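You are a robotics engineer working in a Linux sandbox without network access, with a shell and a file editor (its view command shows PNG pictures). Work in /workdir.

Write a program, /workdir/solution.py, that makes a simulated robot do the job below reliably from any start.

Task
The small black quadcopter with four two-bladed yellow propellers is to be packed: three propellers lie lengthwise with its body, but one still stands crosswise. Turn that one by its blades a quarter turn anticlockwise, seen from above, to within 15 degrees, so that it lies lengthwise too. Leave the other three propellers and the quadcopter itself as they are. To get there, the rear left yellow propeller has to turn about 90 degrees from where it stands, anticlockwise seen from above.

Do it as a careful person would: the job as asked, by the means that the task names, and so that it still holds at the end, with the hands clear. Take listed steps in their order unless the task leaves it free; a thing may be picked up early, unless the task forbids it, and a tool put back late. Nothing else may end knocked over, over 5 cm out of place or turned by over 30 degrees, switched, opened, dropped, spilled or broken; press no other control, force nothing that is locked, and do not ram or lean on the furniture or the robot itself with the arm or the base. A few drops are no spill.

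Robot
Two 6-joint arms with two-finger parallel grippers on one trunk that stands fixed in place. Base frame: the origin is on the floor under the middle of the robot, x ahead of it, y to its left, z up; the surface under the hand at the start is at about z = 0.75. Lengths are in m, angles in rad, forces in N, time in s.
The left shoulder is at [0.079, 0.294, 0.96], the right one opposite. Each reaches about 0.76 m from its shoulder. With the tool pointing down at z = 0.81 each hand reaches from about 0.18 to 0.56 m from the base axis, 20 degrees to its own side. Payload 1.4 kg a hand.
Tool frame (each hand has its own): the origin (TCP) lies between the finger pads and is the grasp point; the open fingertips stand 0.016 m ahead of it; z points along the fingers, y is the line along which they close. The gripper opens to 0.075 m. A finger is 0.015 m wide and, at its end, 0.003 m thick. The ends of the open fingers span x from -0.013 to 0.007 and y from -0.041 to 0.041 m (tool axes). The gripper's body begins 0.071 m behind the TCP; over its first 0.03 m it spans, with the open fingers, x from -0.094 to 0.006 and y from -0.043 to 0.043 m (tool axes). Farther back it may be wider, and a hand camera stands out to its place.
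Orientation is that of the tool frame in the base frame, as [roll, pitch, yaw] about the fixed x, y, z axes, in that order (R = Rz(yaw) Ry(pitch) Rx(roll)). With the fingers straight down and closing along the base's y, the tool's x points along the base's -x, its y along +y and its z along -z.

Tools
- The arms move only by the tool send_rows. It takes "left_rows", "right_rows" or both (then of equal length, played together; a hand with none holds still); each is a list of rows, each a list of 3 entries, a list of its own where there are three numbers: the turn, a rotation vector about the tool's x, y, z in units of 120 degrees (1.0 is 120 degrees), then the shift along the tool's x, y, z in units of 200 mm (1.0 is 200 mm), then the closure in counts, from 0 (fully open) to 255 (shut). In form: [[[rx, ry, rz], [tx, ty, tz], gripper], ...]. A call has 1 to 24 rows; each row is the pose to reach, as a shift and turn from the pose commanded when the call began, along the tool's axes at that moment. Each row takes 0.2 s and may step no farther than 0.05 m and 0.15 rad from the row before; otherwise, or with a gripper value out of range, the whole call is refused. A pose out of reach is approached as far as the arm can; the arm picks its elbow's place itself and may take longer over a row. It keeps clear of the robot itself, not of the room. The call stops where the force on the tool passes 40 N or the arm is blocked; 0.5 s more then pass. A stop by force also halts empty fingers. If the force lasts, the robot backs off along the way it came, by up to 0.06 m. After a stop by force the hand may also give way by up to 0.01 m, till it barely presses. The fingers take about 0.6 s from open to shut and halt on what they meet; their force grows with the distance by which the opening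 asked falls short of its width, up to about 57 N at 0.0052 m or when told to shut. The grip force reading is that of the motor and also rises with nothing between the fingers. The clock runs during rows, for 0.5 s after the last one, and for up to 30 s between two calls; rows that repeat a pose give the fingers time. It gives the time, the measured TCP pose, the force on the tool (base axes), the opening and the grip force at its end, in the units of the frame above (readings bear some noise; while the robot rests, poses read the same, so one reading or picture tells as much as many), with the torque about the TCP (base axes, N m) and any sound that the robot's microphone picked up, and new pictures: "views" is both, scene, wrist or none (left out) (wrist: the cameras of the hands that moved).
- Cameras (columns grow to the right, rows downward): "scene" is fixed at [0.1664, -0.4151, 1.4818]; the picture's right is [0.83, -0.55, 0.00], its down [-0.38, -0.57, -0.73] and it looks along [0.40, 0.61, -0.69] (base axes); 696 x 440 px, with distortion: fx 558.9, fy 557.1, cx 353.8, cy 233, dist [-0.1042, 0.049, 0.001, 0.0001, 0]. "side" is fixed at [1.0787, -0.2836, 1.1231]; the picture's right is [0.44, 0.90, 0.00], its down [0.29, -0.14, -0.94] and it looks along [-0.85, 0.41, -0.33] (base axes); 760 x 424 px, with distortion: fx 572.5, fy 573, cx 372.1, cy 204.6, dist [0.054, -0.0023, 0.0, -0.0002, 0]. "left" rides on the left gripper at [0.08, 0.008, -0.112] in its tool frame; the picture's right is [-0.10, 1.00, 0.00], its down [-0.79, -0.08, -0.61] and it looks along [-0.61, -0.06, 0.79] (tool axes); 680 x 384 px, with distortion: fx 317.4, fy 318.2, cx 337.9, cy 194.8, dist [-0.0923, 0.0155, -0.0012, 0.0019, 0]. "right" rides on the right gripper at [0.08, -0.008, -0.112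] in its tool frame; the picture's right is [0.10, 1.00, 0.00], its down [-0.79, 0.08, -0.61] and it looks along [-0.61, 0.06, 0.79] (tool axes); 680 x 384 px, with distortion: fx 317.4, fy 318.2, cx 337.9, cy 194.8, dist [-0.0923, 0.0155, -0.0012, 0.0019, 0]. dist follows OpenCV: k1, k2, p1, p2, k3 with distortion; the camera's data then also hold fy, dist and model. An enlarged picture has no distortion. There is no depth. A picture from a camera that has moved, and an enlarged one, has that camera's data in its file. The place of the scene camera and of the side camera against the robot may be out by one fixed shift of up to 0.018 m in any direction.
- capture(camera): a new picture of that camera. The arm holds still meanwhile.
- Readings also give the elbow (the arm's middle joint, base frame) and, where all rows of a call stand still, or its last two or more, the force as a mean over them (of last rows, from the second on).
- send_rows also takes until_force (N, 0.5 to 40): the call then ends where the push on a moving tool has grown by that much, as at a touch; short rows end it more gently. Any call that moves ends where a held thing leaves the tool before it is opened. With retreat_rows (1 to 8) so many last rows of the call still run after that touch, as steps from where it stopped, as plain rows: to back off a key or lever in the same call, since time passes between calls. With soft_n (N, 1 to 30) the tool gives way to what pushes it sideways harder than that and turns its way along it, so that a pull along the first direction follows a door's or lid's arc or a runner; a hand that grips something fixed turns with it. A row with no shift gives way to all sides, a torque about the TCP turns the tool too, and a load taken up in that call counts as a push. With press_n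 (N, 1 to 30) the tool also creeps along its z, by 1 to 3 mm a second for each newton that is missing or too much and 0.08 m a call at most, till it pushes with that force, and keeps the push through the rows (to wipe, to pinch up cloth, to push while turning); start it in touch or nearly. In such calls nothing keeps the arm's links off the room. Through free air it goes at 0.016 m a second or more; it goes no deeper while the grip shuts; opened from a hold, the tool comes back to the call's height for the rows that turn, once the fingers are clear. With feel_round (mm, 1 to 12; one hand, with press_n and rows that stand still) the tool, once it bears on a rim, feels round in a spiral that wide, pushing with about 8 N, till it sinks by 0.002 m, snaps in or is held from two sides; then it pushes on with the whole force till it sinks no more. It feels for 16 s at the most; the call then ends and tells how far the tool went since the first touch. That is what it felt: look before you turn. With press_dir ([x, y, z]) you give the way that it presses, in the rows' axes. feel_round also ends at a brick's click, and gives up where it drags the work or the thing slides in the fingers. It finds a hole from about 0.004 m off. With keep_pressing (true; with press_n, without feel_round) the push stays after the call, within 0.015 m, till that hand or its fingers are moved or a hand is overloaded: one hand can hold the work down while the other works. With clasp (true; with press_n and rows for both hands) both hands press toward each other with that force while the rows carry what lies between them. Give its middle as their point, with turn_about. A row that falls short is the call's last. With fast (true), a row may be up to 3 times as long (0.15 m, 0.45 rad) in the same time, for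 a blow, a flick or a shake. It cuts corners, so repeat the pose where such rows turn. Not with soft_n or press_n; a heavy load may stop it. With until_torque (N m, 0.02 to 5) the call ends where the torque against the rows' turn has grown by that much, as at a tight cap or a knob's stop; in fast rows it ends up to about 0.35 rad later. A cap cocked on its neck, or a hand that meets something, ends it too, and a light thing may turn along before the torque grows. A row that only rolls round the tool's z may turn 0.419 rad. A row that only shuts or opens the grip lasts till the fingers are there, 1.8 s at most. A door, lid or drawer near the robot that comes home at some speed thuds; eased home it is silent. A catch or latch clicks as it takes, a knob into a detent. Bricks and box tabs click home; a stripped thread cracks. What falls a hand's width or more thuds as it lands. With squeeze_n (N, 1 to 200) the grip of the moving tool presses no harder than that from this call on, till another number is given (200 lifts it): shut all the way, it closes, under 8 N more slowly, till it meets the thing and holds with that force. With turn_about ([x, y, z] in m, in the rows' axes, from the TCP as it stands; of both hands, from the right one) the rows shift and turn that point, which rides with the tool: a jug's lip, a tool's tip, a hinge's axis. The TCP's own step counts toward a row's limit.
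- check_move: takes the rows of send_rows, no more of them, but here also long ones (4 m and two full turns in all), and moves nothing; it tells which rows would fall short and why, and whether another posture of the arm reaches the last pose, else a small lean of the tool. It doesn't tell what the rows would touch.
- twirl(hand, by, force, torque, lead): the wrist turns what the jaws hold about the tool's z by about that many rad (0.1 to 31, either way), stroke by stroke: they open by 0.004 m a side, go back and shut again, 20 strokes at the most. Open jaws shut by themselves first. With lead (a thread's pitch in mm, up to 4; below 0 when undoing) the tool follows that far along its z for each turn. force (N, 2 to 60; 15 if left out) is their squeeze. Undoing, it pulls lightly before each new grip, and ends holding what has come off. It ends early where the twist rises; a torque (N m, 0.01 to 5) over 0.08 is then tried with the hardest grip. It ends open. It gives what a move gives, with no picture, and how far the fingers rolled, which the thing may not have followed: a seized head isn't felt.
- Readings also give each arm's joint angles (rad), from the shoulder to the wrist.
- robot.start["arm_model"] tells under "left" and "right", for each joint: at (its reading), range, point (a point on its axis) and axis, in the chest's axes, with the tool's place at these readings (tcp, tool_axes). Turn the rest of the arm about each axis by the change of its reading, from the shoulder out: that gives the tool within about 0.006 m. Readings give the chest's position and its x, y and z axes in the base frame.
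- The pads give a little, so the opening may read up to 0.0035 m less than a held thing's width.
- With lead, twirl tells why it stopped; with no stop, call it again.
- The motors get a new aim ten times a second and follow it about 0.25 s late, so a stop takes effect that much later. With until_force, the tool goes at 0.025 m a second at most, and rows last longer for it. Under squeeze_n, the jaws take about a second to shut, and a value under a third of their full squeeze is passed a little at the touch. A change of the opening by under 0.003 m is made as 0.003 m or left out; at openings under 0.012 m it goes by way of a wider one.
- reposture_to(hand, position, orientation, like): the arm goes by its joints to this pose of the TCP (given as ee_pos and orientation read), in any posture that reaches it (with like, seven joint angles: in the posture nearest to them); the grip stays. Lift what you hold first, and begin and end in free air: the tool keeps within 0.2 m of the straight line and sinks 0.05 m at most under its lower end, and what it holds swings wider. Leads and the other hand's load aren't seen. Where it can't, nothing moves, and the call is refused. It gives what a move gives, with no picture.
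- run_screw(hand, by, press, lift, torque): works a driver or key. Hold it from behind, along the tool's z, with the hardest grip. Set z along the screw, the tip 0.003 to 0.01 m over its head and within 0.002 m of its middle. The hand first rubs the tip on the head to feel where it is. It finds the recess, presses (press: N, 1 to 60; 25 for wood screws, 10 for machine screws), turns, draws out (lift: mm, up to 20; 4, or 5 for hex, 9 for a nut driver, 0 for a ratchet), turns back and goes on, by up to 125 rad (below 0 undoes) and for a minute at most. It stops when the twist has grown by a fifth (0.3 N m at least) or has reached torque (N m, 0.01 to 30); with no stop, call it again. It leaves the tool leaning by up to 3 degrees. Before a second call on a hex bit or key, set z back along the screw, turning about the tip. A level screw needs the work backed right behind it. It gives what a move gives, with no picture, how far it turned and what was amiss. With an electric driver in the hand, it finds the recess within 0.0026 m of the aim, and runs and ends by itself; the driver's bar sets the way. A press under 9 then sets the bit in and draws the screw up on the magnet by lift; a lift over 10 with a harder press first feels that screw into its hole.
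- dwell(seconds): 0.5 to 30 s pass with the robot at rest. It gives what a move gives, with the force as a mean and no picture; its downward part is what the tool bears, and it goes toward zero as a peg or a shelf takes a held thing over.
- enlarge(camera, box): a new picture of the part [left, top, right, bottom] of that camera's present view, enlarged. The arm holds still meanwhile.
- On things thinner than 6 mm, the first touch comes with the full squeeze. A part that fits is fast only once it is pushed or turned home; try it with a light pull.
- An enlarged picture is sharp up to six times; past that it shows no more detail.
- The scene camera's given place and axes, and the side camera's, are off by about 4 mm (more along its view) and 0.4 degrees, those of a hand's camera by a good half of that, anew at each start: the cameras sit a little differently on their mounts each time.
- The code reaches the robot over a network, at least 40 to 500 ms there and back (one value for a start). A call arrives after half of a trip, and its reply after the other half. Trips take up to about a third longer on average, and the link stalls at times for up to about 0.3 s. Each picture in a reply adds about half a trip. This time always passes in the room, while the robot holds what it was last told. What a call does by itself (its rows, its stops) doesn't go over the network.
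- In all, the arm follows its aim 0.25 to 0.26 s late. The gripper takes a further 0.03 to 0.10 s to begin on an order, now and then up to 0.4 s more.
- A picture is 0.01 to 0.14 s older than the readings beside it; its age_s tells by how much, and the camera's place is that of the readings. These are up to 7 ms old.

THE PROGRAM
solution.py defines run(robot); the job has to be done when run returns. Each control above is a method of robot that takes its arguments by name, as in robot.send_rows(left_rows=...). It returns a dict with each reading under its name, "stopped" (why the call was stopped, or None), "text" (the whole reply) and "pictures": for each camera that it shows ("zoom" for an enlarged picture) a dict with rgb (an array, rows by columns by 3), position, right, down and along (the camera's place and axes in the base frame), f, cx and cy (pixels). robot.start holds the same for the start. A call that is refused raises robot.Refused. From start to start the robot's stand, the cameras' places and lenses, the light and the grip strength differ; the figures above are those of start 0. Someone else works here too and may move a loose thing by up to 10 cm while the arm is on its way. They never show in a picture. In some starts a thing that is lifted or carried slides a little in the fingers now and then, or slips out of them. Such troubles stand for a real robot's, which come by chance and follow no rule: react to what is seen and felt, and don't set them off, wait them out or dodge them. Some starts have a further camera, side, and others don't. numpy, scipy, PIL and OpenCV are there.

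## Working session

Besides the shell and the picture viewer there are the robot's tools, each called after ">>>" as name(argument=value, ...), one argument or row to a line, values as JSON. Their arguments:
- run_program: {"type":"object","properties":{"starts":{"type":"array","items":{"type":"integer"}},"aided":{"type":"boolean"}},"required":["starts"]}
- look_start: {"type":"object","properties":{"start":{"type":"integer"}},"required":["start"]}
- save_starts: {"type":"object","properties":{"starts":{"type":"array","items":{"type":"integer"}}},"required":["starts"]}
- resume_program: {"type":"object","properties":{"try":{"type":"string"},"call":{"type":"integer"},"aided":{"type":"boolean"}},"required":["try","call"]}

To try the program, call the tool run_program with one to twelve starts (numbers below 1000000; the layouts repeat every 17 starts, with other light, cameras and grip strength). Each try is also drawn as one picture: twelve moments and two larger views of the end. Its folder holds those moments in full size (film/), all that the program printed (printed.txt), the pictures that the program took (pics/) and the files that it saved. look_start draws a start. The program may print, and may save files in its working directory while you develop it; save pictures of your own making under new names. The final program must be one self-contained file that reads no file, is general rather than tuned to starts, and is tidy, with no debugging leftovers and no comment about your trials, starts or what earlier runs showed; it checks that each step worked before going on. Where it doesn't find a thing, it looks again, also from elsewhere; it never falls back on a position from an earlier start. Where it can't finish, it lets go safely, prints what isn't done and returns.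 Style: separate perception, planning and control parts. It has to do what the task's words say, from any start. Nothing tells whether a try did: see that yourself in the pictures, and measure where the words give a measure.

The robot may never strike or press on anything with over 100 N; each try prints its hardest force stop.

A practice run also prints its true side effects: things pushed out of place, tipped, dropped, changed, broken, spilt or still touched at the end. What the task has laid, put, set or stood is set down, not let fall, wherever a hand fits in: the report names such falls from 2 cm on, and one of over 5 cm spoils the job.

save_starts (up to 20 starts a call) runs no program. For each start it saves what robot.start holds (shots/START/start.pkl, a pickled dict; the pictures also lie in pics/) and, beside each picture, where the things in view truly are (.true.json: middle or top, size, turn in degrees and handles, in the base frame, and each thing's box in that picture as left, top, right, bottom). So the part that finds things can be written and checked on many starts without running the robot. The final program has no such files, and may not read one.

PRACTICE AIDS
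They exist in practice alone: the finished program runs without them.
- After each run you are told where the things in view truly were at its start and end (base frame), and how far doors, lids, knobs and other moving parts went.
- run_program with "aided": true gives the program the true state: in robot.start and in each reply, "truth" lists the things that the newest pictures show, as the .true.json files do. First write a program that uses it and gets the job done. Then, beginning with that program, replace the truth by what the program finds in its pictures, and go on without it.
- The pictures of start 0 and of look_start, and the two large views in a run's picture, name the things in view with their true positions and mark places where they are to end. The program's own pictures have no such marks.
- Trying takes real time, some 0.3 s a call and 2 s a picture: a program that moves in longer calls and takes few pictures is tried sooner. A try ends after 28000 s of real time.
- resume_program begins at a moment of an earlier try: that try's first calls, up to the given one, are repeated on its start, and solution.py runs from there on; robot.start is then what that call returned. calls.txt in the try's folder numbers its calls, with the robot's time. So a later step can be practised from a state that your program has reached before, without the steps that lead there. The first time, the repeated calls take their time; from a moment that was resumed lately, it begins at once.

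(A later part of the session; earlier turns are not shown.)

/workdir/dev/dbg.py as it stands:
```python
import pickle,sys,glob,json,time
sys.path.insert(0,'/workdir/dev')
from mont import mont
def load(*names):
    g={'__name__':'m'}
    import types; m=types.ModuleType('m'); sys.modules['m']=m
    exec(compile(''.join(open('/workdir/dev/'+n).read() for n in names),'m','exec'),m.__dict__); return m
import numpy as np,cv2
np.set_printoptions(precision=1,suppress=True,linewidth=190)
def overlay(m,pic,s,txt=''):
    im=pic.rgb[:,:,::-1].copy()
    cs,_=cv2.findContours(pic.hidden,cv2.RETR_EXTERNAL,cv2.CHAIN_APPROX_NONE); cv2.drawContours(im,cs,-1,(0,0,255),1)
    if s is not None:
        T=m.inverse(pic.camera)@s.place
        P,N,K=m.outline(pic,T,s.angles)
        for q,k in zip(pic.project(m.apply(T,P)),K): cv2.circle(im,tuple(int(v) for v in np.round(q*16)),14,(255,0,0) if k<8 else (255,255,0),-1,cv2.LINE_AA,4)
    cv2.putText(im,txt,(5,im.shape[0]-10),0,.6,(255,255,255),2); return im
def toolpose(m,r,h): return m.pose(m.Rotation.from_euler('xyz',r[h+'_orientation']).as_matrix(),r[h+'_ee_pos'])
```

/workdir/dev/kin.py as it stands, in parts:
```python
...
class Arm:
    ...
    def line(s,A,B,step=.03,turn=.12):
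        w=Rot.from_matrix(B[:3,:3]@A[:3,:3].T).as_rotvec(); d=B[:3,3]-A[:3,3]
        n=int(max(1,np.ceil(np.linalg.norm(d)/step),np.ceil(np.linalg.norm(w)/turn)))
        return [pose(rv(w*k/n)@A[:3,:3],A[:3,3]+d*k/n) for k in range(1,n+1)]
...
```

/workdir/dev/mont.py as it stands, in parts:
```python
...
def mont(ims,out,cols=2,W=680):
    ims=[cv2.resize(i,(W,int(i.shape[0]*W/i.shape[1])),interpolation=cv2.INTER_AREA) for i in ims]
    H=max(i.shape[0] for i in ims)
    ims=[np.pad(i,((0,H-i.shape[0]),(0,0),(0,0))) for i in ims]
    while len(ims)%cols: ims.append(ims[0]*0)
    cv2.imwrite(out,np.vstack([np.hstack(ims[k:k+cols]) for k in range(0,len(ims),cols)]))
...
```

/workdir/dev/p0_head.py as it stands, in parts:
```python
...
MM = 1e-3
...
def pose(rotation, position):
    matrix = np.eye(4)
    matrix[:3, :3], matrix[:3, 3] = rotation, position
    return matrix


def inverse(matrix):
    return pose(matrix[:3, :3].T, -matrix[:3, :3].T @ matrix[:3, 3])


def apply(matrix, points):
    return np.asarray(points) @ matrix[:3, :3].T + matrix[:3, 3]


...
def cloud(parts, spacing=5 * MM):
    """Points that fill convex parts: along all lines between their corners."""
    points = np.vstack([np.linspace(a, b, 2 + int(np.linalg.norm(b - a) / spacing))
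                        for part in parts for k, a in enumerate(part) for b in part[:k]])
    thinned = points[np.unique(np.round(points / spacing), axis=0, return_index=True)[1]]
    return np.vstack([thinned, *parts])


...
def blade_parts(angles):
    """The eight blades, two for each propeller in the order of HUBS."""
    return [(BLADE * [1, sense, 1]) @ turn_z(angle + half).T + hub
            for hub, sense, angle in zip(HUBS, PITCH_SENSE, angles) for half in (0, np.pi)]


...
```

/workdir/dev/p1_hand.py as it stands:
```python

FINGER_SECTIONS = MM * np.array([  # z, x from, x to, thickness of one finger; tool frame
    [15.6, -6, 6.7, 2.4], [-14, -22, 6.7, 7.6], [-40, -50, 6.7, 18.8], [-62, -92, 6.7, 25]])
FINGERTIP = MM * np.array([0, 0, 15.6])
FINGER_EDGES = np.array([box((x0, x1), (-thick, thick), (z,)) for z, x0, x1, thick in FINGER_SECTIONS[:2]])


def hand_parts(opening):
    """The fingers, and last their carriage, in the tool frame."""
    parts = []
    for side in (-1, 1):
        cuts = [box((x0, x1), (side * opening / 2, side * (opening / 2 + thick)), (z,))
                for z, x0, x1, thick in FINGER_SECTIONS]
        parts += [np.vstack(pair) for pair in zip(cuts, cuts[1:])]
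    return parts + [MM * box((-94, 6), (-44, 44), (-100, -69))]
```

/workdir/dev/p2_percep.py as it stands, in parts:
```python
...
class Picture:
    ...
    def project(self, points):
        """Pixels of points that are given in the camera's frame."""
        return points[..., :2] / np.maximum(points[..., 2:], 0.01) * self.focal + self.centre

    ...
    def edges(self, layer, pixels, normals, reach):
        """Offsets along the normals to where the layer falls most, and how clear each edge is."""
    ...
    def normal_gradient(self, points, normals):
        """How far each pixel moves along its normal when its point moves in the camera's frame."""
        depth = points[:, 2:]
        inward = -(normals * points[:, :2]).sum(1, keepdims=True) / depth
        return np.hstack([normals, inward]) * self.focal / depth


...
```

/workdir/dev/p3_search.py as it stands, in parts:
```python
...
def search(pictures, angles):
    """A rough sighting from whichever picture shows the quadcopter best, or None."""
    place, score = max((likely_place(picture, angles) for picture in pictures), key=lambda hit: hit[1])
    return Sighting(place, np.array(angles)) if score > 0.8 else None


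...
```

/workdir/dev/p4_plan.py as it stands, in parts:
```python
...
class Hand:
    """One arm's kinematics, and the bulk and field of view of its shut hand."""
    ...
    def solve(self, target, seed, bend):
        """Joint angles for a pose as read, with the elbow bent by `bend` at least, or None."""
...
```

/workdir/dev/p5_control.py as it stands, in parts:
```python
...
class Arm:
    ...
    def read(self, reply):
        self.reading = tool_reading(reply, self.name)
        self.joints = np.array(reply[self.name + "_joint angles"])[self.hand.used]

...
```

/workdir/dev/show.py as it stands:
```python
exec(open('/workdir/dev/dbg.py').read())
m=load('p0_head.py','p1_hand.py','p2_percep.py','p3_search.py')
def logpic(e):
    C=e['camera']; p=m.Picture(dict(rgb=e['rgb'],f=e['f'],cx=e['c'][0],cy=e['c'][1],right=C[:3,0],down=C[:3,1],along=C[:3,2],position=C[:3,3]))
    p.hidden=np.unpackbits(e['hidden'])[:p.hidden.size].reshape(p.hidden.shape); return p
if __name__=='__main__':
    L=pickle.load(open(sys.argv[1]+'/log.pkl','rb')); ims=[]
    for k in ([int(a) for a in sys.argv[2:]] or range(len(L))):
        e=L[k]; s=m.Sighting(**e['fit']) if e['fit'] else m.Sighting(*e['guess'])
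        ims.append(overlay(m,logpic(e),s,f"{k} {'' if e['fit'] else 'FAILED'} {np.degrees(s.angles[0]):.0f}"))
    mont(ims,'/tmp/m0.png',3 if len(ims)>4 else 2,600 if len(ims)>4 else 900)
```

```bash
cd /workdir; for s in 0 2; do echo == $s; cut -c1-170 runs/009_start$s/debug.txt | head -34; done; echo == 6;  cut -c1-170 runs/009_start6/debug.txt; python dev/show.py runs/009_start0 0 1 2 3 4 5 6 7 8
```

```text
== 0
PLAN left [ -23.1   44.  -104.     0. ] 1.0 (0.3,)
    A err [-0.  -0.9  0.3] off [ 0.   0.6 -0.2] dq [  214.   620.  -226. -1429.     2.  1446.] lag [  0.  12.  -2. -13.  -5.   5.] q4 1.36 F [-4.  2. -0.]
M none
    A err [ 0.4  1.2 -6.5] off [-0.2 -0.2  4.3] dq [  6. -18. -94. 112.  -1.  -0.] lag [  2. -22.  -7.   4.  -4.   2.] q4 1.27 F [ 0.  0. -2.]
M hub [696.  23. 775.] d [ 2.2 -0.5 -5.1] rot [-3.6 -4.5  0.3] ang [92. -2. -0.  1.] fm 0.56/163 bm 0.94/16
  skew [3.6 4.5 0. ] hub [683.  33. 776.]
PLAN left [ -23.2   48.  -104.     0. ] 1.0 (0.7,)
    A err [-0.1 -0.9  5. ] off [-0.1  0.4  0.8] dq [-211.  328. -347.  135.  -88.   36.] lag [-4. 13. -6.  8. -6.  4.] q4 0.92 F [-9.  3.  0.]
M hub [689.  37. 773.] d [ 0.7  7.6 -2.7] rot [0.6 0.2 0.5] ang [93. -2. -0.  1.] fm 0.33/73 bm 0.77/51
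  S want 39 50 got 28.7 r 32.8 z 57.9 lead 64.2
    A err [-0.5  0.3  0.8] off [0.2 0.2 0.2] dq [-12.  86. -44. -41. -10.  -7.] lag [ -4.  14. -11.  -5.  -4.  -4.] q4 0.89 F [-8.  2.  2.]
M hub [689.  37. 772.] d [ 0.5  0.3 -0.7] rot [0.6 0.5 0.5] ang [93. -2. -0.  0.] fm 0.30/54 bm 0.84/54
  S want 39 25 got 39.7 r 36.8 z 26.7 lead 53.3
    A err [ 0.6 -0.7  3.6] off [-0.2  0.7 -2.3] dq [  0.  42. -18. -24.   0.   0.] lag [ -2.  20. -11.   0.  -3.  -4.] q4 0.87 F [-8.  2.  2.]
M hub [690.  37. 771.] d [ 0.5 -0.1 -1.2] rot [0.4 0.6 0.4] ang [93. -2. -0.  1.] fm 0.24/46 bm 0.80/44
  S want 39 10 got 38.5 r 38.4 z 14.9 lead 54.5
    A err [ 2.  -0.3  5.4] off [-1.6  0.9 -6. ] dq [ -0.  31.  -7. -24.  -0.  -0.] lag [-2. 22. -4. -4. -2. -4.] q4 0.85 F [-7.  1.  3.]
M hub [690.  37. 770.] d [-0.1  0.6 -0.8] rot [0.6 0.4 0.7] ang [91. -2. -0.  1.] fm 0.25/49 bm 0.78/40
  S want 39 0 got 37.7 r 39.8 z 6.2 lead 53.6
    A err [ 1.6 -9.   7.4] off [ -2.8   7.2 -11.2] dq [-22. -21.  63. -40. -17. -13.] lag [-12.  -8.  20.  19.  13. -11.] q4 0.91 F [ 8. -4. -1.]
M hub [689.  39. 772.] d [-1.8  0.9  2. ] rot [0.4 0.9 0.4] ang [95. -2. -0.  1.] fm 0.32/61 bm 0.76/39
  S want 58 0 got 40.9 r 39.4 z 6.3 lead 54.0
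    A err [ 0.9 -4.2  5.6] off [ -3.4  10.1 -15. ] dq [-16. -16.  49. -32. -13. -10.] lag [-12.  -6.  19.  26.  17.  -9.] q4 0.96 F [10. -4. -1.]
M none
    A err [ -4.4  10.7 -19. ] off [-0.3  2.6 -1.7] dq [ 228. -379.  536. -285.  106.    3.] lag [  3. -15.   5. -12.   2.  -1.] q4 1.51 F [ 6. -2. -2.]
M hub [687.  42. 776.] d [-3.7 -0.4 -3.9] rot [ 0.2 -0.3 -2.4] ang [109.  -2.  -0.   1.] fm 0.51/148 bm 1.00/15
  skew [ 3.4  4.8 -0. ] hub [686.  41. 775.]
PLAN left [ -22.5   46.  -104.     0. ] 1.0 (0.7,)
    A err [ 0.2  2.  -1. ] off [-0.4  1.2 -1. ] dq [-217.  338. -565.  475.  -82.    5.] lag [-3.  9.  2.  1. -2.  6.] q4 0.93 F [-15.   4.   1.]
M hub [693.  44. 772.] d [ 3.   6.9 -3. ] rot [ 0.6  0.5 -2.2] ang [107.  -2.  -0.   1.] fm 0.25/29 bm 0.91/61
  S want 63 50 got 66.4 r 30.9 z 52.1 lead 40.8
    A err [1.7 0.4 2.5] off [-1.6  0.9 -2.7] dq [ -2.  98. -84. -13.  -2.  -1.] lag [-3. 11.  1. -0. -2.  3.] q4 0.85 F [-9.  3.  1.]
M hub [693.  43. 773.] d [ 0.8 -0.5  0.4] rot [ 1.1  0.6 -1.9] ang [107.  -2.  -0.   0.] fm 0.25/19 bm 0.97/69
  S want 60 25 got 61.5 r 39.9 z 27.2 lead 45.8
== 2
PLAN left [ -12.5   34.  -104.     0. ] 1.0 (0.3,)
    A err [0.2 2.  1.1] off [-0.1 -1.4 -0.8] dq [   55.   744.  -511. -1107.    -1.  1210.] lag [  6.  16.  -7. -16.   2.   8.] q4 1.08 F [-8.  6.  1.]
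M none
    A err [ 0.3 -0.5 -4.9] off [-0.3 -1.1  2.7] dq [ -36.  -93.  354. -436.    1.    2.] lag [  0. -20.   7.  -3.   4.   1.] q4 1.43 F [ 5. -4. -3.]
M hub [659.   7. 738.] d [ -7.1 -14.8  17.9] rot [-1.9  3.3  0.5] ang [92. -2. -0.  0.] fm 0.54/158 bm 1.00/16
  skew [ 1.9 -3.3  0. ] hub [667.  11. 745.]
PLAN left [ -25.4   48.  -104.     0. ] 1.0 (0.7,)
    A err [ 0.  -2.2  1.6] off [-0.3  0.5  1.6] dq [-215.  382. -692.  563. -108.   38.] lag [-4.  2. 11. -6. -6.  6.] q4 0.72 F [-9.  3.  2.]
M hub [666.  11. 743.] d [-0.3 -0.8 -1.3] rot [0.  0.3 1. ] ang [93. -2. -0.  1.] fm 0.29/43 bm 0.84/63
  S want 40 50 got 37.1 r 38.6 z 53.0 lead 55.7
    A err [-0.1  0.1 -0.6] off [-0.3  0.4  1.9] dq [ -3.  45.  20. -65.  -2.  -2.] lag [ -3.   4.  19. -15.  -4.   2.] q4 0.75 F [-6.  2.  2.]
M hub [666.  11. 743.] d [-0.4 -0.1 -0.1] rot [-0.1  0.4  1.3] ang [93. -2. -0.  1.] fm 0.30/47 bm 0.82/54
  S want 41 25 got 40.1 r 38.2 z 24.6 lead 52.5
    A err [ 2.2 -0.9  6.5] off [-1.8  1.  -2.6] dq [ -0.  30.  -1. -29.  -0.  -0.] lag [-3. 13.  8. -9. -4.  2.] q4 0.75 F [ 0. -1.  2.]
M hub [665.  11. 743.] d [-0.1 -0.4 -0.3] rot [-0.2  0.5  1.6] ang [92. -2. -0.  1.] fm 0.33/52 bm 0.83/53
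  S want 41 10 got 39.5 r 40.5 z 17.1 lead 52.8
    A err [ 0.3 -1.4  6.3] off [-2.   2.  -7.1] dq [  0.  24.  14. -37.   0.   0.] lag [-1. 28. -4. 10. -0.  2.] q4 0.78 F [-0.  1.  4.]
M hub [665.  10. 742.] d [-0.1 -1.  -0.6] rot [-0.1  0.5  1.9] ang [90. -2. -0.  1.] fm 0.27/50 bm 0.76/42
  S want 40 0 got 38.9 r 39.2 z 7.1 lead 50.8
    A err [ 2.3 -7.6  7.9] off [ -3.6   7.3 -12.6] dq [-20. -28.  79. -50. -14. -14.] lag [-10.  -4.  14.  26.  15.  -7.] q4 0.84 F [ 7. -5. -1.]
M hub [666.  13. 744.] d [-1.   2.3  1.6] rot [0.1 0.8 1.7] ang [94. -2. -0.  1.] fm 0.31/56 bm 0.77/40
  S want 59 0 got 43.1 r 38.1 z 7.1 lead 50.7
    A err [ 1.5 -5.   6.1] off [ -4.6  10.8 -15. ] dq [-17. -15.  50. -33. -12. -12.] lag [-13.  -0.  14.  33.  19.  -7.] q4 0.90 F [ 0. -2.  1.]
M none
    A err [ -4.8  11.  -18.9] off [-1.2  3.1 -1.7] dq [ 228. -350.  554. -296.   85.   27.] lag [  4. -19.  11. -11.   7.   5.] q4 1.45 F [ 6. -2. -2.]
M hub [670.  14. 745.] d [ 0.4 -0.3 -5.3] rot [ 0.2 -0.1 -2.6] ang [108.  -2.  -0.   1.] fm 0.57/156 bm 1.00/19
  skew [ 1.7 -3.2  0. ] hub [669.  14. 744.]
PLAN left [ -25.2   46.  -104.     0. ] 1.0 (0.7,)
    A err [-1.4  3.1 -0. ] off [-0.2  0.9 -1.7] dq [-220.  422. -714.  550.  -71.  -24.] lag [ -1.  17. -10.   3.  -1.  -2.] q4 0.74 F [-6.  1.  1.]
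M hub [668.  15. 747.] d [-1.6 -0.   2.6] rot [ 0.4  0.  -1.7] ang [108.  -2.  -0.  -0.] fm 0.40/21 bm 0.91/67
  S want 63 50 got 65.8 r 38.4 z 47.3 lead 41.8
    A err [-2.7  1.3 -3.8] off [1.7 0.  1. ] dq [  2.  44.   2. -46.   2.   2.] lag [  1.  21. -17.   1.   1.   2.] q4 0.77 F [-4.  1.  2.]
M hub [668.  13. 745.] d [ 1.3 -1.7 -1.8] rot [ 0.3 -0.  -1.7] ang [107.  -2.  -0.   0.] fm 0.25/16 bm 1.00/52
  S want 62 25 got 68.1 r 36.7 z 22.9 lead 39.3
== 6
PLAN left [ -7.2  44.  -97.    0. ] 1.0 (0.3,)
    A err [0.5 2.4 0.4] off [-0.4 -1.7 -0.3] dq [  159.   628.  -153. -1525.    -0.  1406.] lag [  7.  16.  -5. -19.  -0.   4.] q4 1.36 F [-4.  3.  2.]
M none
    A err [-0.5 -0.7 -4.1] off [-0.  -1.2  2.6] dq [  0. -40. -54.  94.   3.   2.] lag [  4. -17.  -7.   3.   2.   5.] q4 1.31 F [-0.  1. -2.]
M hub [706.  48. 745.] d [ 2.7  7.6 -5. ] rot [ 4.4 -0.2  1.7] ang [92. -2. -0.  1.] fm 0.61/160 bm 0.94/15
  skew [-4.4  0.1  0. ] hub [705.  35. 737.]
PLAN left [ -37.3   54.  -104.   180. ] 1.0 (0.7,)
    A err [0.4 0.9 3.6] off [-0.3 -1.8  0.1] dq [-182.  249. -194.  114. -220. -189.] lag [ -0.  15. -12.  11.  -3.  -5.] q4 1.12 F [-2.  1.  1.]
M none
    A err [ 0.6 -2.  -0.9] off [-0.7 -0.4  0.7] dq [ 193. -108.   77.  -29.  264.  137.] lag [  5. -18.  17. -11.  10.   7.] q4 1.18 F [ 6. -3. -1.]
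M hub [705.  36. 738.] d [  1.8   6.9 -11.9] rot [-0.1  0.   1.6] ang [92. -2. -0.  1.] fm 0.62/173 bm 1.00/17
  skew [-4.3  0.1 -0. ] hub [705.  36. 738.]
PLAN none (0.7,)
PLAN none (0.62,)
PLAN none (0.55,)
    A err [ 1.1 -0.7 -0.1] off [-1.4  0.1  0.8] dq [ -3. -13.  18.  -5.  -3.   0.] lag [ -0. -21.  24. -14.   2.   7.] q4 1.19 F [ 6. -4. -2.]
M hub [705.  38. 738.] d [  3.7   6.3 -11.6] rot [ 0.  -0.   1.7] ang [92. -2. -1.  1.] fm 0.60/169 bm 1.00/17
  skew [-4.3  0.1 -0. ] hub [705.  38. 738.]
PLAN none (0.7,)
PLAN none (0.62,)
PLAN none (0.55,)
    A err [-1.   0.  -1.9] off [-0.8  0.   2.1] dq [-3. -5.  9. -5.  1. -1.] lag [ -1. -21.  14.  -7.   4.   2.] q4 1.21 F [ 5. -3. -1.]
M hub [706.  39. 738.] d [  3.3   6.9 -12. ] rot [-0.   0.   1.8] ang [92. -2. -0.  1.] fm 0.59/166 bm 1.00/16
  skew [-4.3  0.1 -0. ] hub [706.  39. 738.]
```

View /tmp/m0.png

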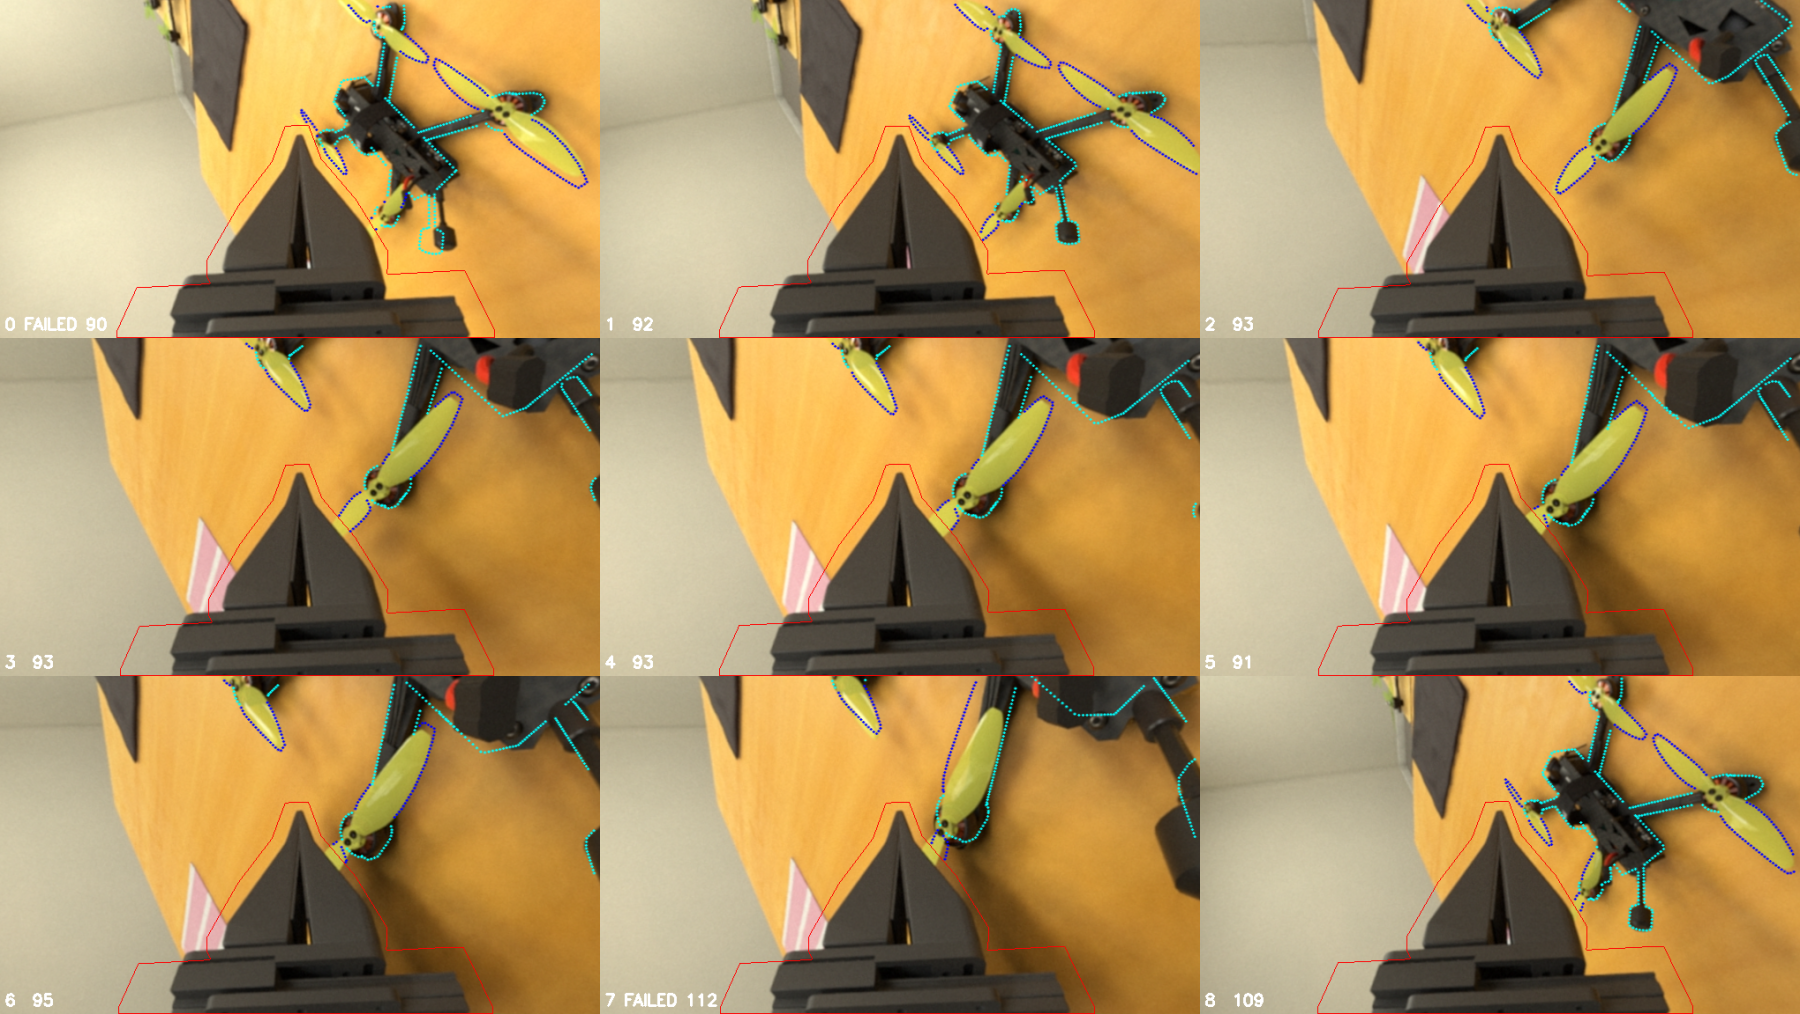

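```bash
cd /workdir; ls runs/009_start0/film runs/009_start0/pics | head -40; cat > /tmp/t5.py <<'EOF'
exec(open('/workdir/dev/dbg.py').read())
m=load('p0_head.py','p1_hand.py','p2_percep.py','p3_search.py','p4_plan.py')
from scipy.spatial import cKDTree
st=pickle.load(open('shots/0/start.pkl','rb')); H=m.Hand(st,'left')
L=pickle.load(open(sys.argv[1]+'/log.pkl','rb'))
for k in map(int,sys.argv[2:]):
    e=L[k]; T=m.inverse(e['fit']['place'])@e['tool']; B=m.apply(T,H.bulk); print(k,'tool axes in drone frame\n',T[:3,:3].T*100, 'tip',(m.apply(T,m.FINGERTIP))*1000)
    names=['blade%d'%i for i in range(8)]+[n+str(i) for i in range(4) for n in('motor','arm','mount')]+'body strap plug lead mast antenna'.split()
    for n,p in zip(names,m.blade_parts(e['fit']['angles'])+m.FRAME):
        d,i=cKDTree(m.cloud([p],.002)).query(B); j=d.argmin()
        if d[j]<.022: print('  ',n,'%.1f'%(d[j]*1000),'tool pt',H.bulk[j]*1000,'drone pt',B[j]*1000)
    print('  lowest',B[:,2].min()*1000,B[H.bulk[:,2]<-.03,2].min()*1000)
EOF
python /tmp/t5.py runs/009_start0 5 6; python /tmp/t5.py runs/009_start2 5; cat runs/009_start0/calls.txt | sed -n 8,24p | tr '\n' ';'
```

```text
runs/009_start0/film:
00_0s.png
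01_11s.png
02_28s.png
03_33s.png
04_44s.png
05_55s.png
06_68s.png
07_78s.png
08_88s.png
09_94s.png
10_112s.png
11_112s.png

runs/009_start0/pics:
000_left.json
000_left.png
000_right.json
000_right.png
000_scene.json
000_scene.png
000_side.json
000_side.png
005_left.json
005_left.png
007_left.json
007_left.png
010_left.json
010_left.png
012_left.json
012_left.png
015_left.json
015_left.png
017_left.json
017_left.png
020_left.json
020_left.png
022_left.json
022_left.png
026_left.json
5 tool axes in drone frame
 [[ 49.6 -84.7  19.3]
 [-49.9 -45.9 -73.5]
 [ 71.1  26.8 -65. ]] tip [-16.7  92.9  18.7]
   blade0 5.3 tool pt [-18.8   6.1  -8.1] drone pt [-45.9  99.6  26. ]
   blade1 19.5 tool pt [  6.7  12.1 -24.4] drone pt [-47.8  70.9  37.1]
   motor0 15.1 tool pt [ 4.2  6.1 -8.1] drone pt [-34.5  80.2  30.4]
  lowest 15.773359824892884 23.258787642434047
6 tool axes in drone frame
 [[ 47.9 -85.4  20.3]
 [-47.8 -44.8 -75.5]
 [ 73.6  26.5 -62.3]] tip [-18.4  94.3  18.8]
   blade0 4.6 tool pt [-18.8   6.1  -8.1] drone pt [-47.8 101.4  25.2]
   blade1 20.6 tool pt [  6.7  12.1 -24.4] drone pt [-50.4  72.6  36. ]
   motor0 14.3 tool pt [ 4.2  6.1 -8.1] drone pt [-36.8  81.8  29.8]
  lowest 15.805419070152045 19.190059273420186
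5 tool axes in drone frame
 [[ 44.  -88.   17.6]
 [-53.  -41.3 -74. ]
 [ 72.4  23.3 -64.9]] tip [-17.7  93.2  19.6]
   blade0 6.0 tool pt [-18.8   6.1  -8.1] drone pt [-46.3 101.7  27.2]
   blade1 22.0 tool pt [  6.7  12.1 -24.4] drone pt [-50.1  73.   37.8]
   motor0 15.6 tool pt [ 4.2  6.1 -8.1] drone pt [-36.2  81.5  31.2]
  lowest 16.783675079861055 25.39723580104913
8 30.5 s send_rows;9 30.7 s capture;10 33.0 s send_rows;11 33.1 s capture;12 35.4 s send_rows;13 35.6 s capture;14 38.1 s send_rows;15 38.2 s capture;16 40.5 s send_rows;17 40.7 s capture;18 44.4 s send_rows;19 47.4 s send_rows;20 47.5 s capture;21 54.5 s send_rows;22 54.7 s capture;23 56.9 s send_rows;24 57.1 s capture;
```

View /workdir/runs/009_start0/film.png

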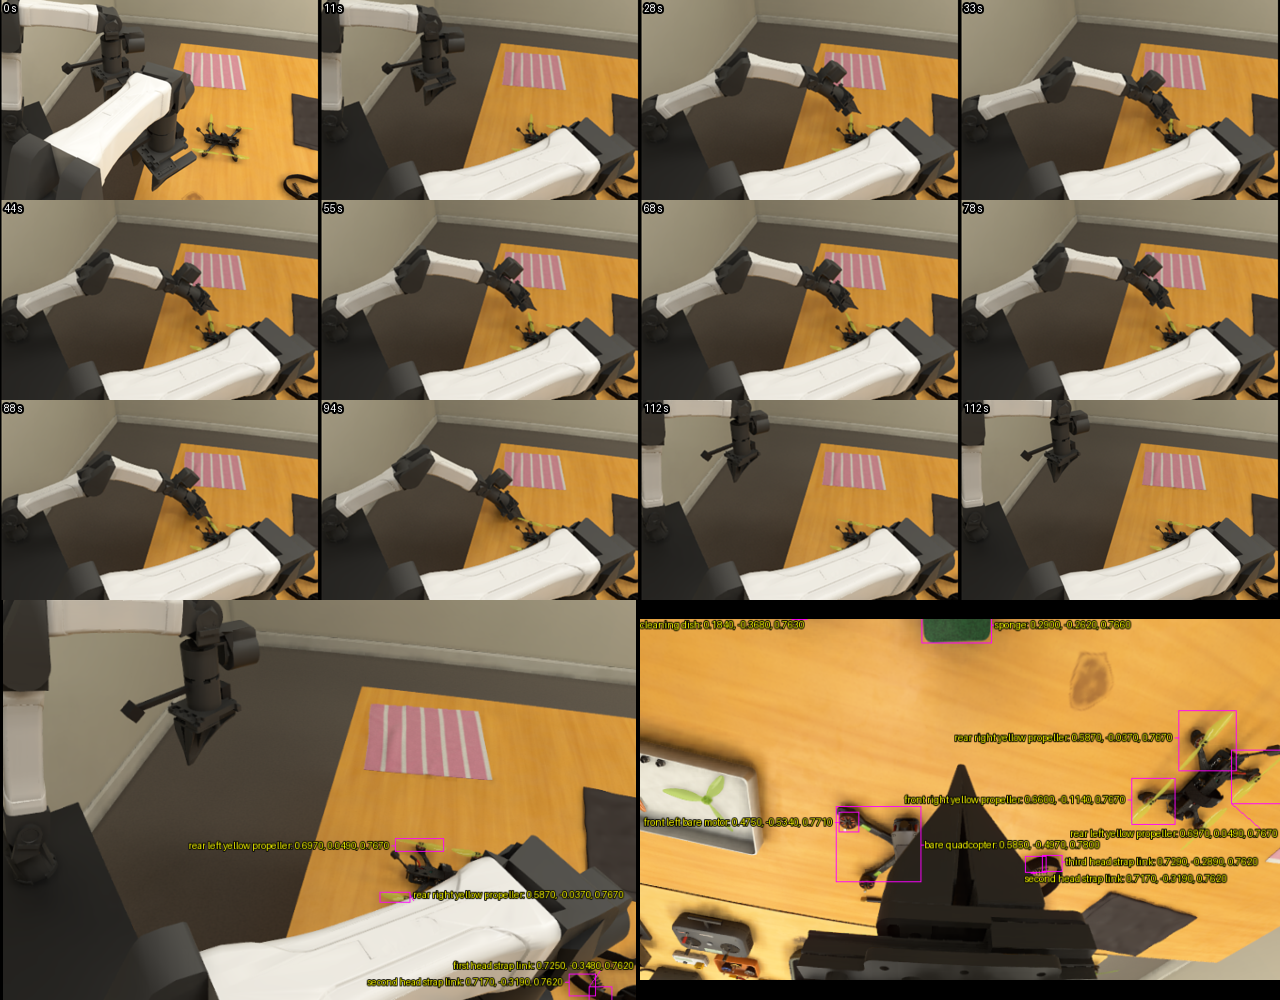

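```bash
cd /workdir; cat > /tmp/t6.py <<'EOF'
import re,sys,glob,numpy as np
np.set_printoptions(precision=1,suppress=True,linewidth=190)
for f in sorted(glob.glob(sys.argv[1])):
    R=[]
    for l in open(f):
        g=re.search(r'err \[(.*?)\].*dq \[(.*?)\] lag \[(.*?)\]',l)
        if g: R.append([float(v) for k in (1,2,3) for v in g.group(k).split()])
    R=np.array(R); dq,lag=R[:,3:9],R[:,9:]
    med=lambda v:np.median(v) if len(v) else np.nan
    p=np.array([med(lag[dq[:,j]>8,j]) for j in range(6)]); n=np.array([med(lag[dq[:,j]<-8,j]) for j in range(6)])
    print(f.split('/')[1],len(R),'slack',(p-n)/2,'bias',(p+n)/2)
EOF
python /tmp/t6.py 'runs/00[89]*/debug.txt'; cat dev/fingerfit.py | head -30; grep -n "skew" runs/009_start3/debug.txt | head -2; grep -E "  S |PLAN|none" runs/009_start3/debug.txt | cut -c1-100
```

```text
008_start1 20 slack [ 3.5 14.  -0.2  1.   6.5  5.8] bias [ 1.  -1.   5.2 -6.   1.5  1.8]
009_start0 26 slack [ 4.  14.5  9.5  5.5  1.2  6.5] bias [-2.  -0.5  5.5  0.5  1.2 -2.5]
009_start2 22 slack [ 4.  17.2  8.5  4.   2.8  5.8] bias [ 0.  -0.8  1.5 -1.   1.8 -0.2]
009_start3 23 slack [ 5.2 15.2  7.5  5.2  0.2  7. ] bias [-2.8 -2.2  1.   4.8  3.2 -3. ]
009_start6 6 slack [ 3.  16.8 12.  11.   6.5  5.2] bias [ 3.  -1.2  5.  -4.   3.5  0.2]
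exec(open('/workdir/dev/dbg.py').read())
m=load('p0_head.py','p1_hand.py','p2_percep.py')
items=[]
for s in range(17):
    st=pickle.load(open(f'shots/{s}/start.pkl','rb'))
    for h in ('left','right'): items.append(((s,h),m.Picture(st['pictures'][h]),toolpose(m,st,h),st[h+'_opening']))
for s,run in ((0,'002_start0'),(0,'004_start0'),(3,'004_start3')):
    for n,r,c in pickle.load(open(f'runs/{run}/log.pkl','rb')):
        if n in('d','c','rb','rc','look3','arc30','arc60'):
            h='right' if n[0]=='r' else 'left'; items.append(((s,h),m.Picture(r['pictures'][h]),toolpose(m,r,h),r[h+'_opening']))
ids=sorted({i[0] for i in items})
Z=np.array([14,6,-4,-12,-18,-28,-38])*1e-3
x0=np.r_[np.array([3,4.2,6,7.5,10,15,20]),np.array([3,3,3.3,4,4,4.5,5]),17]*1e-3
def model(x,op):
    P=[];Tn=[]
    for s in(-1,1):
        C=np.c_[x[7:14],s*(op/2+x[:7]),Z]
        for a,b in zip(C,C[1:]):
            for t in (.125,.375,.625,.875): P.append(a+(b-a)*t); Tn.append((b-a)*s)
        for t in (.0006,.0012,.0016): P.append([x[7]-.001,s*(op/2+t),x[14]]); Tn.append([0,1e-3,0])
    return np.array(P),np.array(Tn)
x=x0.copy(); E={i:np.zeros(6) for i in ids}
for reach in (12,10,8,6,4,3,3,3,3):
    N=15+6*len(ids); H=np.zeros((N,N)); g=np.zeros(N); tot=[]
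    for i,pic,tool,op in items:
        e=E[i]; T=m.pose(m.turn(e[:3]),e[3:])@m.inverse(pic.camera)@tool
        P,Tn=model(x,op); Q=m.apply(T,P); px=pic.project(Q); t=pic.project(m.apply(T,P+Tn*.01))-px; n=np.c_[t[:,1],-t[:,0]]/np.linalg.norm(t,axis=1)[:,None]
        off,w=pic.edges(pic.dark,px,n,reach); w=w*(pic.lookup(pic.dark,px+n*(off[:,None]+3))[0]<.45)/(1+(off/max(.7,reach/3))**2)/4
        G=pic.normal_gradient(Q,n); J=np.c_[np.array([(((model(x+1e-6*np.eye(15)[k],op)[0]-P)/1e-6)@T[:3,:3].T*G).sum(1) for k in range(15)]).T,np.cross(Q,G),G]
        idx=np.r_[np.arange(15),15+6*ids.index(i)+np.arange(6)]; H[np.ix_(idx,idx)]+=(J.T*w)@J; g[idx]+=(J.T*w)@off; tot.append(w.mean()*4)
4:  skew [-4.6  1.2  0. ] hub [693.  34. 744.]
28:  skew [-4.7  1.3  0. ] hub [701.  47. 744.]
PLAN left [ -22.1   48.  -104.     0. ] 1.0 (0.3,)
PLAN none (0.7,)
PLAN left [ -22.8   50.  -104.     0. ] 1.0 (0.62,)
  S want 36 50 got 33.4 r 36.6 z 52.2 lead 59.5
  S want 34 25 got 34.4 r 38.8 z 26.1 lead 58.6
  S want 35 10 got 35.6 r 39.7 z 11.7 lead 58.3
  S want 37 0 got 35.2 r 39.3 z 4.3 lead 57.0
  S want 55 0 got 39.9 r 37.2 z 5.4 lead 57.1
M none
M none
PLAN left [-21.5  54.  -90.    0. ] 1.0 (0.7,)
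  S want 61 50 got 63.1 r 40.5 z 53.3 lead 43.4
  S want 60 25 got 65.2 r 36.7 z 22.7 lead 42.2
  S want 60 10 got 62.9 r 39.5 z 13.1 lead 44.9
  S want 60 0 got 59.3 r 39.1 z 1.4 lead 47.8
  S want 79 0 got 68.2 r 34.1 z 1.7 lead 52.1
  S want 88 0 got 79.4 r 35.0 z 2.5 lead 51.9
  S want 99 0 got 90.7 r 36.0 z 2.4 lead 50.0
  S want 111 0 got 108.9 r 37.9 z 0.6 lead 44.7
  S want 129 0 got 129.4 r 40.1 z -3.9 lead 43.0
  S want 138 0 got 142.6 r 42.1 z -7.8 lead 32.1
  S want 149 0 got 146.4 r 41.4 z -3.0 lead 31.5
  S want 150 0 got 147.9 r 38.2 z -0.9 lead 33.9
```

```bash
cd /workdir; cat > /tmp/t7.py <<'EOF'
exec(open('/workdir/dev/show.py').read().split("if __name__")[0])
ims=[]
for run,k in (('008_start1',2),('009_start0',2),('009_start2',2),('009_start3',2)):
    L=pickle.load(open('runs/'+run+'/log.pkl','rb')); e=L[k]; p=logpic(e); T=m.inverse(p.camera)@e['tool']
    x0,y0,Z=210,125,3
    im=cv2.resize(p.rgb[y0:y0+220,x0:x0+260,::-1],None,fx=Z,fy=Z,interpolation=cv2.INTER_CUBIC)
    im=(255*(im/255.)**.6).astype(np.uint8)
    f=lambda q:tuple(int(v) for v in np.round((q-[x0,y0]+.5)*Z-.5))
    for side in(-1,1):
        for col,c in ((2,(0,0,255)),(1,(255,0,0))):
            q=p.project(m.apply(T,np.array([[s[col],side*s[3],s[0]] for s in m.FINGER_SECTIONS])))
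            for a,b in zip(q,q[1:]): cv2.line(im,f(a),f(b),c,1)
    ims.append(im)
mont(ims,'/tmp/m0.png',2,780)
EOF
python /tmp/t7.py
```

```text
(no output)
```

View /tmp/m0.png

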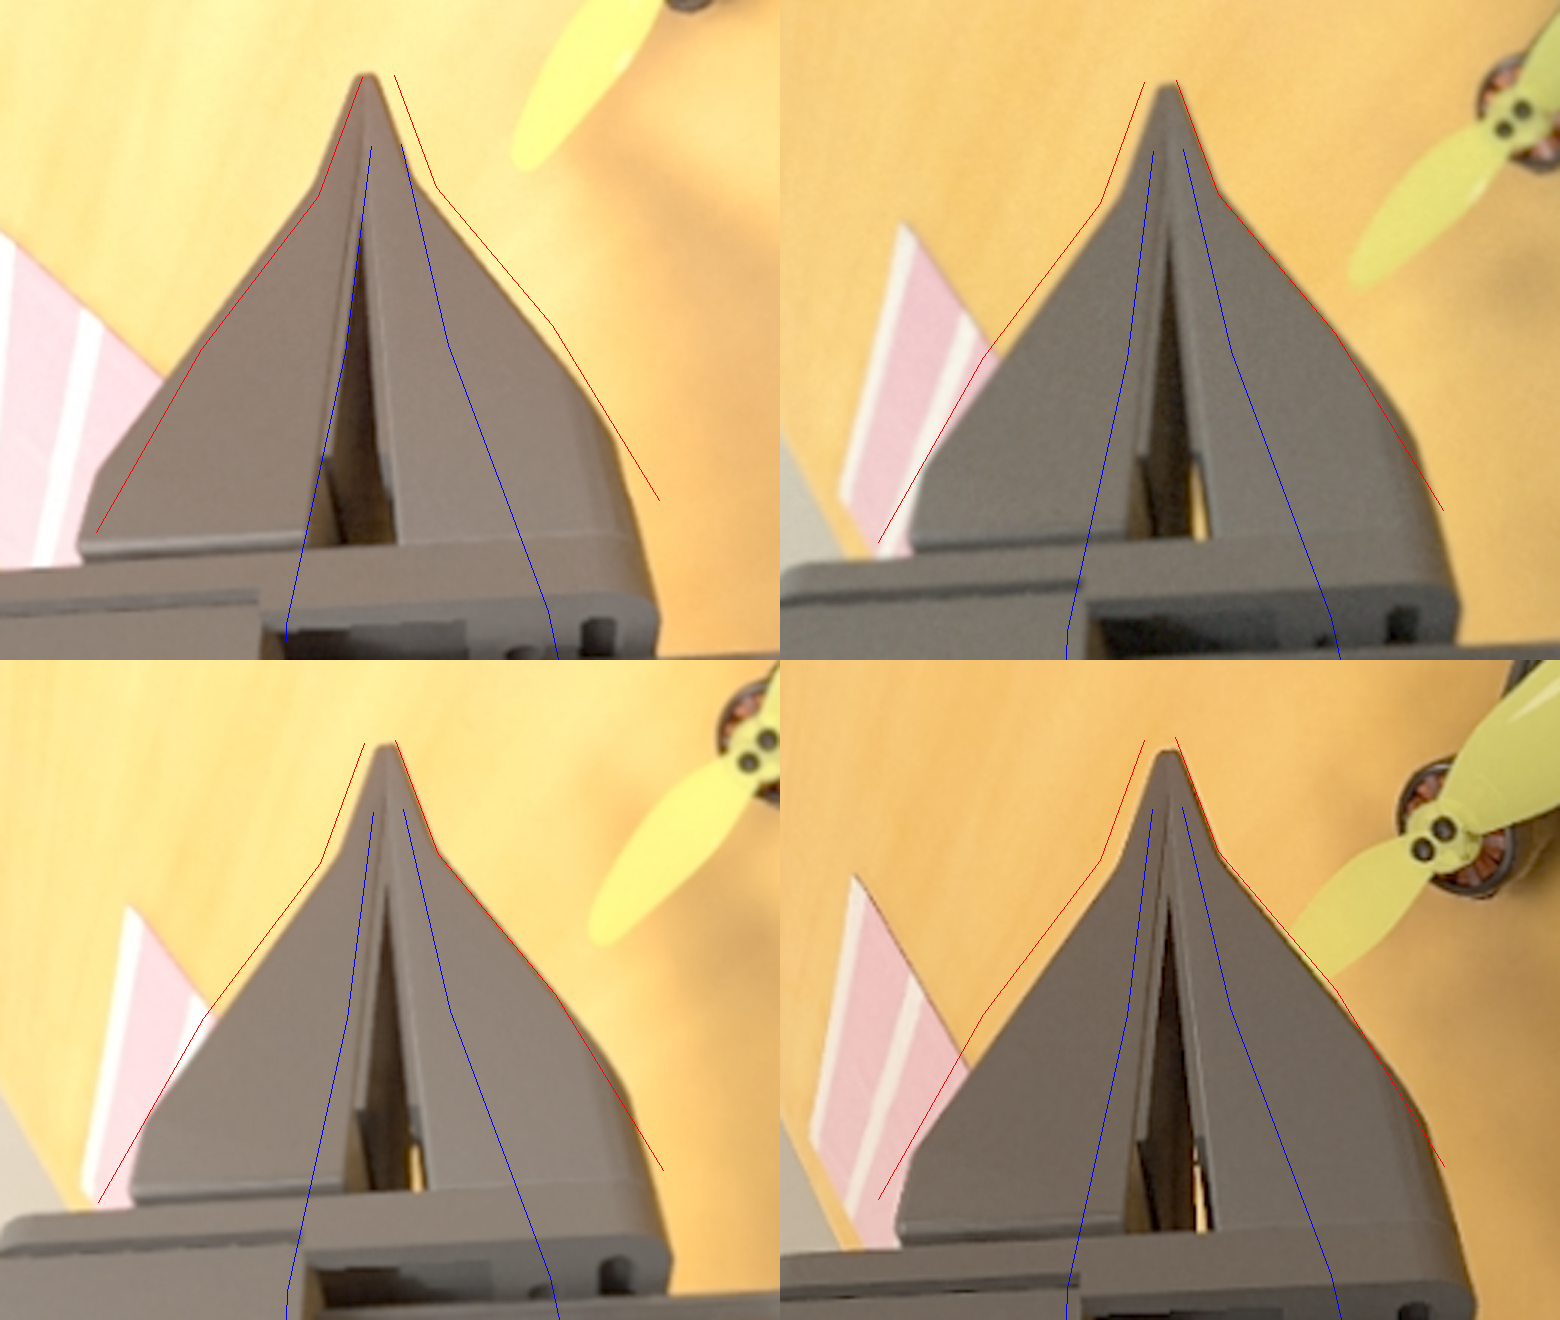

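```bash
cd /workdir; tail -n +31 dev/fingerfit.py; python dev/fingerfit.py 2>&1 | tail -12 | cut -c1-200
```

```text
    sig=np.r_[np.full(15,.003),np.tile([.0025]*3+[.0015]*3,len(ids))]; cur=np.r_[x-x0,np.concatenate([E[i] for i in ids])]
    d=np.linalg.solve(H+np.diag(1/sig**2),g-cur/sig**2); x=x+d[:15]
    for k,i in enumerate(ids): E[i]=E[i]+d[15+6*k:21+6*k]
    print(reach,np.round(np.mean(tot),2),x*1000)
A=np.array([E[i] for i in ids if i[1]=='right']); print('right mean',A.mean(0)*1000,'std',A.std(0)*1000); print({i:E[i]*1000 for i in ids if i[0] in(0,3)})
print(np.round(tot,1))
12 0.42 [ 2.6  3.7  5.4  6.9  8.7 12.7 17.4  6.7  6.9  6.7  6.9  7.1  7.1  6.7 14.9]
10 0.74 [ 2.3  3.7  5.4  6.8  8.7 12.9 17.2  6.8  6.9  6.9  6.9  7.2  7.3  7.2 15.2]
8 0.74 [ 2.2  3.8  5.5  6.9  8.7 13.  17.2  6.9  6.9  6.9  6.9  7.2  7.2  7.1 15. ]
6 0.72 [ 2.2  3.8  5.5  6.9  8.7 13.  17.3  6.8  6.8  6.8  6.8  7.2  7.2  7.1 15.1]
4 0.68 [ 2.3  3.9  5.6  7.   8.8 13.1 17.4  6.8  6.7  6.8  6.7  7.1  7.1  7.  15.2]
3 0.65 [ 2.4  4.   5.7  7.1  9.  13.3 17.5  6.6  6.6  6.6  6.7  7.   7.   6.9 15.4]
3 0.66 [ 2.5  4.   5.8  7.2  9.  13.4 17.6  6.6  6.6  6.5  6.6  7.   6.9  6.8 15.5]
3 0.66 [ 2.5  4.   5.8  7.2  9.1 13.4 17.6  6.6  6.6  6.5  6.6  6.9  6.9  6.8 15.6]
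3 0.66 [ 2.5  4.   5.8  7.2  9.1 13.5 17.7  6.5  6.6  6.5  6.6  6.9  6.8  6.8 15.6]
right mean [ 0.1 -0.1 -0.1 -0.4 -0.2 -0.2] std [0.4 0.8 0.3 1.5 1.2 1.1]
{(0, 'left'): array([ 0.1,  0.2, -0.1,  1.1, -0.3, -0.1]), (0, 'right'): array([-0.1,  1.7, -0.8,  0.9,  1.1, -0.2]), (3, 'left'): array([-0.4,  0.5,  0.3,  1.2,  0.7, -1.3]), (3, 'right'): array([ 0.
[0.4 0.5 0.5 0.9 0.5 0.9 0.4 1.  0.5 0.9 0.5 0.9 0.4 0.9 0.5 1.  0.5 0.9 0.5 1.  0.5 1.  0.4 0.9 0.5 0.8 0.5 0.9 0.4 0.5 0.5 0.9 0.5 0.5 0.3 0.2 0.6 0.5 0.9 0.8 0.9 0.9 0.9 0.9]
```

```bash
cd /workdir; python - <<'EOF'
s=open('/workdir/dev/p2_percep.py').read()
s=s.rstrip('\n')+'''


def fit_fingers(picture, tool):
    """The camera's true pose, from where the shut fingers of its tool show in the picture."""
    profile = FINGER_SECTIONS[:3][:, [2, 3, 0]] - [0, SHUT_GIVE, 0]
    corners = np.vstack([profile[::-1] * [1, -1, 1], profile])
    shares = np.linspace(0.1, 0.9, 8)[:, None, None]
    points = (corners[:-1] + shares * np.diff(corners, axis=0)).reshape(-1, 3)
    points = apply(inverse(picture.camera) @ tool, points)
    sides = np.tile(np.diff(picture.project(apply(inverse(picture.camera) @ tool, corners)), axis=0), (8, 1))
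    normals = sides[:, ::-1] * [1, -1] / np.linalg.norm(sides, axis=1, keepdims=True)
    shift, stiffness = np.zeros(3), np.eye(3) / (1.5 * MM) ** 2
    for reach in (12, 8, 5, 3, 3):
        offsets, weights = picture.edges(picture.dark, picture.project(points + shift), normals, reach)
        gradient = picture.normal_gradient(points + shift, normals)
        weighted = gradient.T * weights / (1 + (3 * offsets / reach) ** 2) / 4
        shift += np.linalg.solve(weighted @ gradient + stiffness, weighted @ offsets - stiffness @ shift)
    return picture.camera @ pose(np.eye(3), -shift)


'''
open('/workdir/dev/p2_percep.py','w').write(s)
s=open('/workdir/dev/p1_hand.py').read()
s=s.replace("FINGERTIP = MM","SHUT_GIVE = 0.5 * MM        # shut fingers press this far into each other\nFINGERTIP = MM")
open('/workdir/dev/p1_hand.py','w').write(s)
EOF
cat > /tmp/t8.py <<'EOF'
exec(open('/workdir/dev/show.py').read().split("if __name__")[0])
for give in (0.3,0.6,0.9):
  m.SHUT_GIVE=give/1000; print(give)
  for run in ('008_start1','009_start0','009_start2','009_start3'):
    L=pickle.load(open('runs/'+run+'/log.pkl','rb')); S=[]
    for e in L:
        if 'tool' in e and e['fit']:
            p=logpic(e); S.append((m.inverse(p.camera)@m.fit_fingers(p,e['tool']))[:3,3]*1000)
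    print(' ',run,np.mean(S,0),np.std(S,0).round(2).tolist())
EOF
python /tmp/t8.py
```

```text
0.3
  008_start1 [ 1.7  0.4 -0.1] [0.12, 0.15, 0.02]
  009_start0 [-1.1 -0.8 -0.3] [0.28, 0.29, 0.04]
  009_start2 [-0.9 -0.5 -0.3] [0.23, 0.37, 0.04]
  009_start3 [-1.5 -1.9 -0.4] [0.28, 0.42, 0.06]
0.6
  008_start1 [ 1.7  0.7 -0.1] [0.12, 0.15, 0.03]
  009_start0 [-1.1 -0.6 -0.3] [0.29, 0.29, 0.04]
  009_start2 [-0.9 -0.2 -0.4] [0.24, 0.34, 0.04]
  009_start3 [-1.6 -1.6 -0.4] [0.29, 0.43, 0.08]
0.9
  008_start1 [ 1.7  1.  -0. ] [0.12, 0.15, 0.03]
  009_start0 [-1.1 -0.2 -0.3] [0.32, 0.33, 0.05]
  009_start2 [-0.9  0.1 -0.3] [0.25, 0.33, 0.04]
  009_start3 [-1.6 -1.2 -0.3] [0.28, 0.43, 0.07]
```

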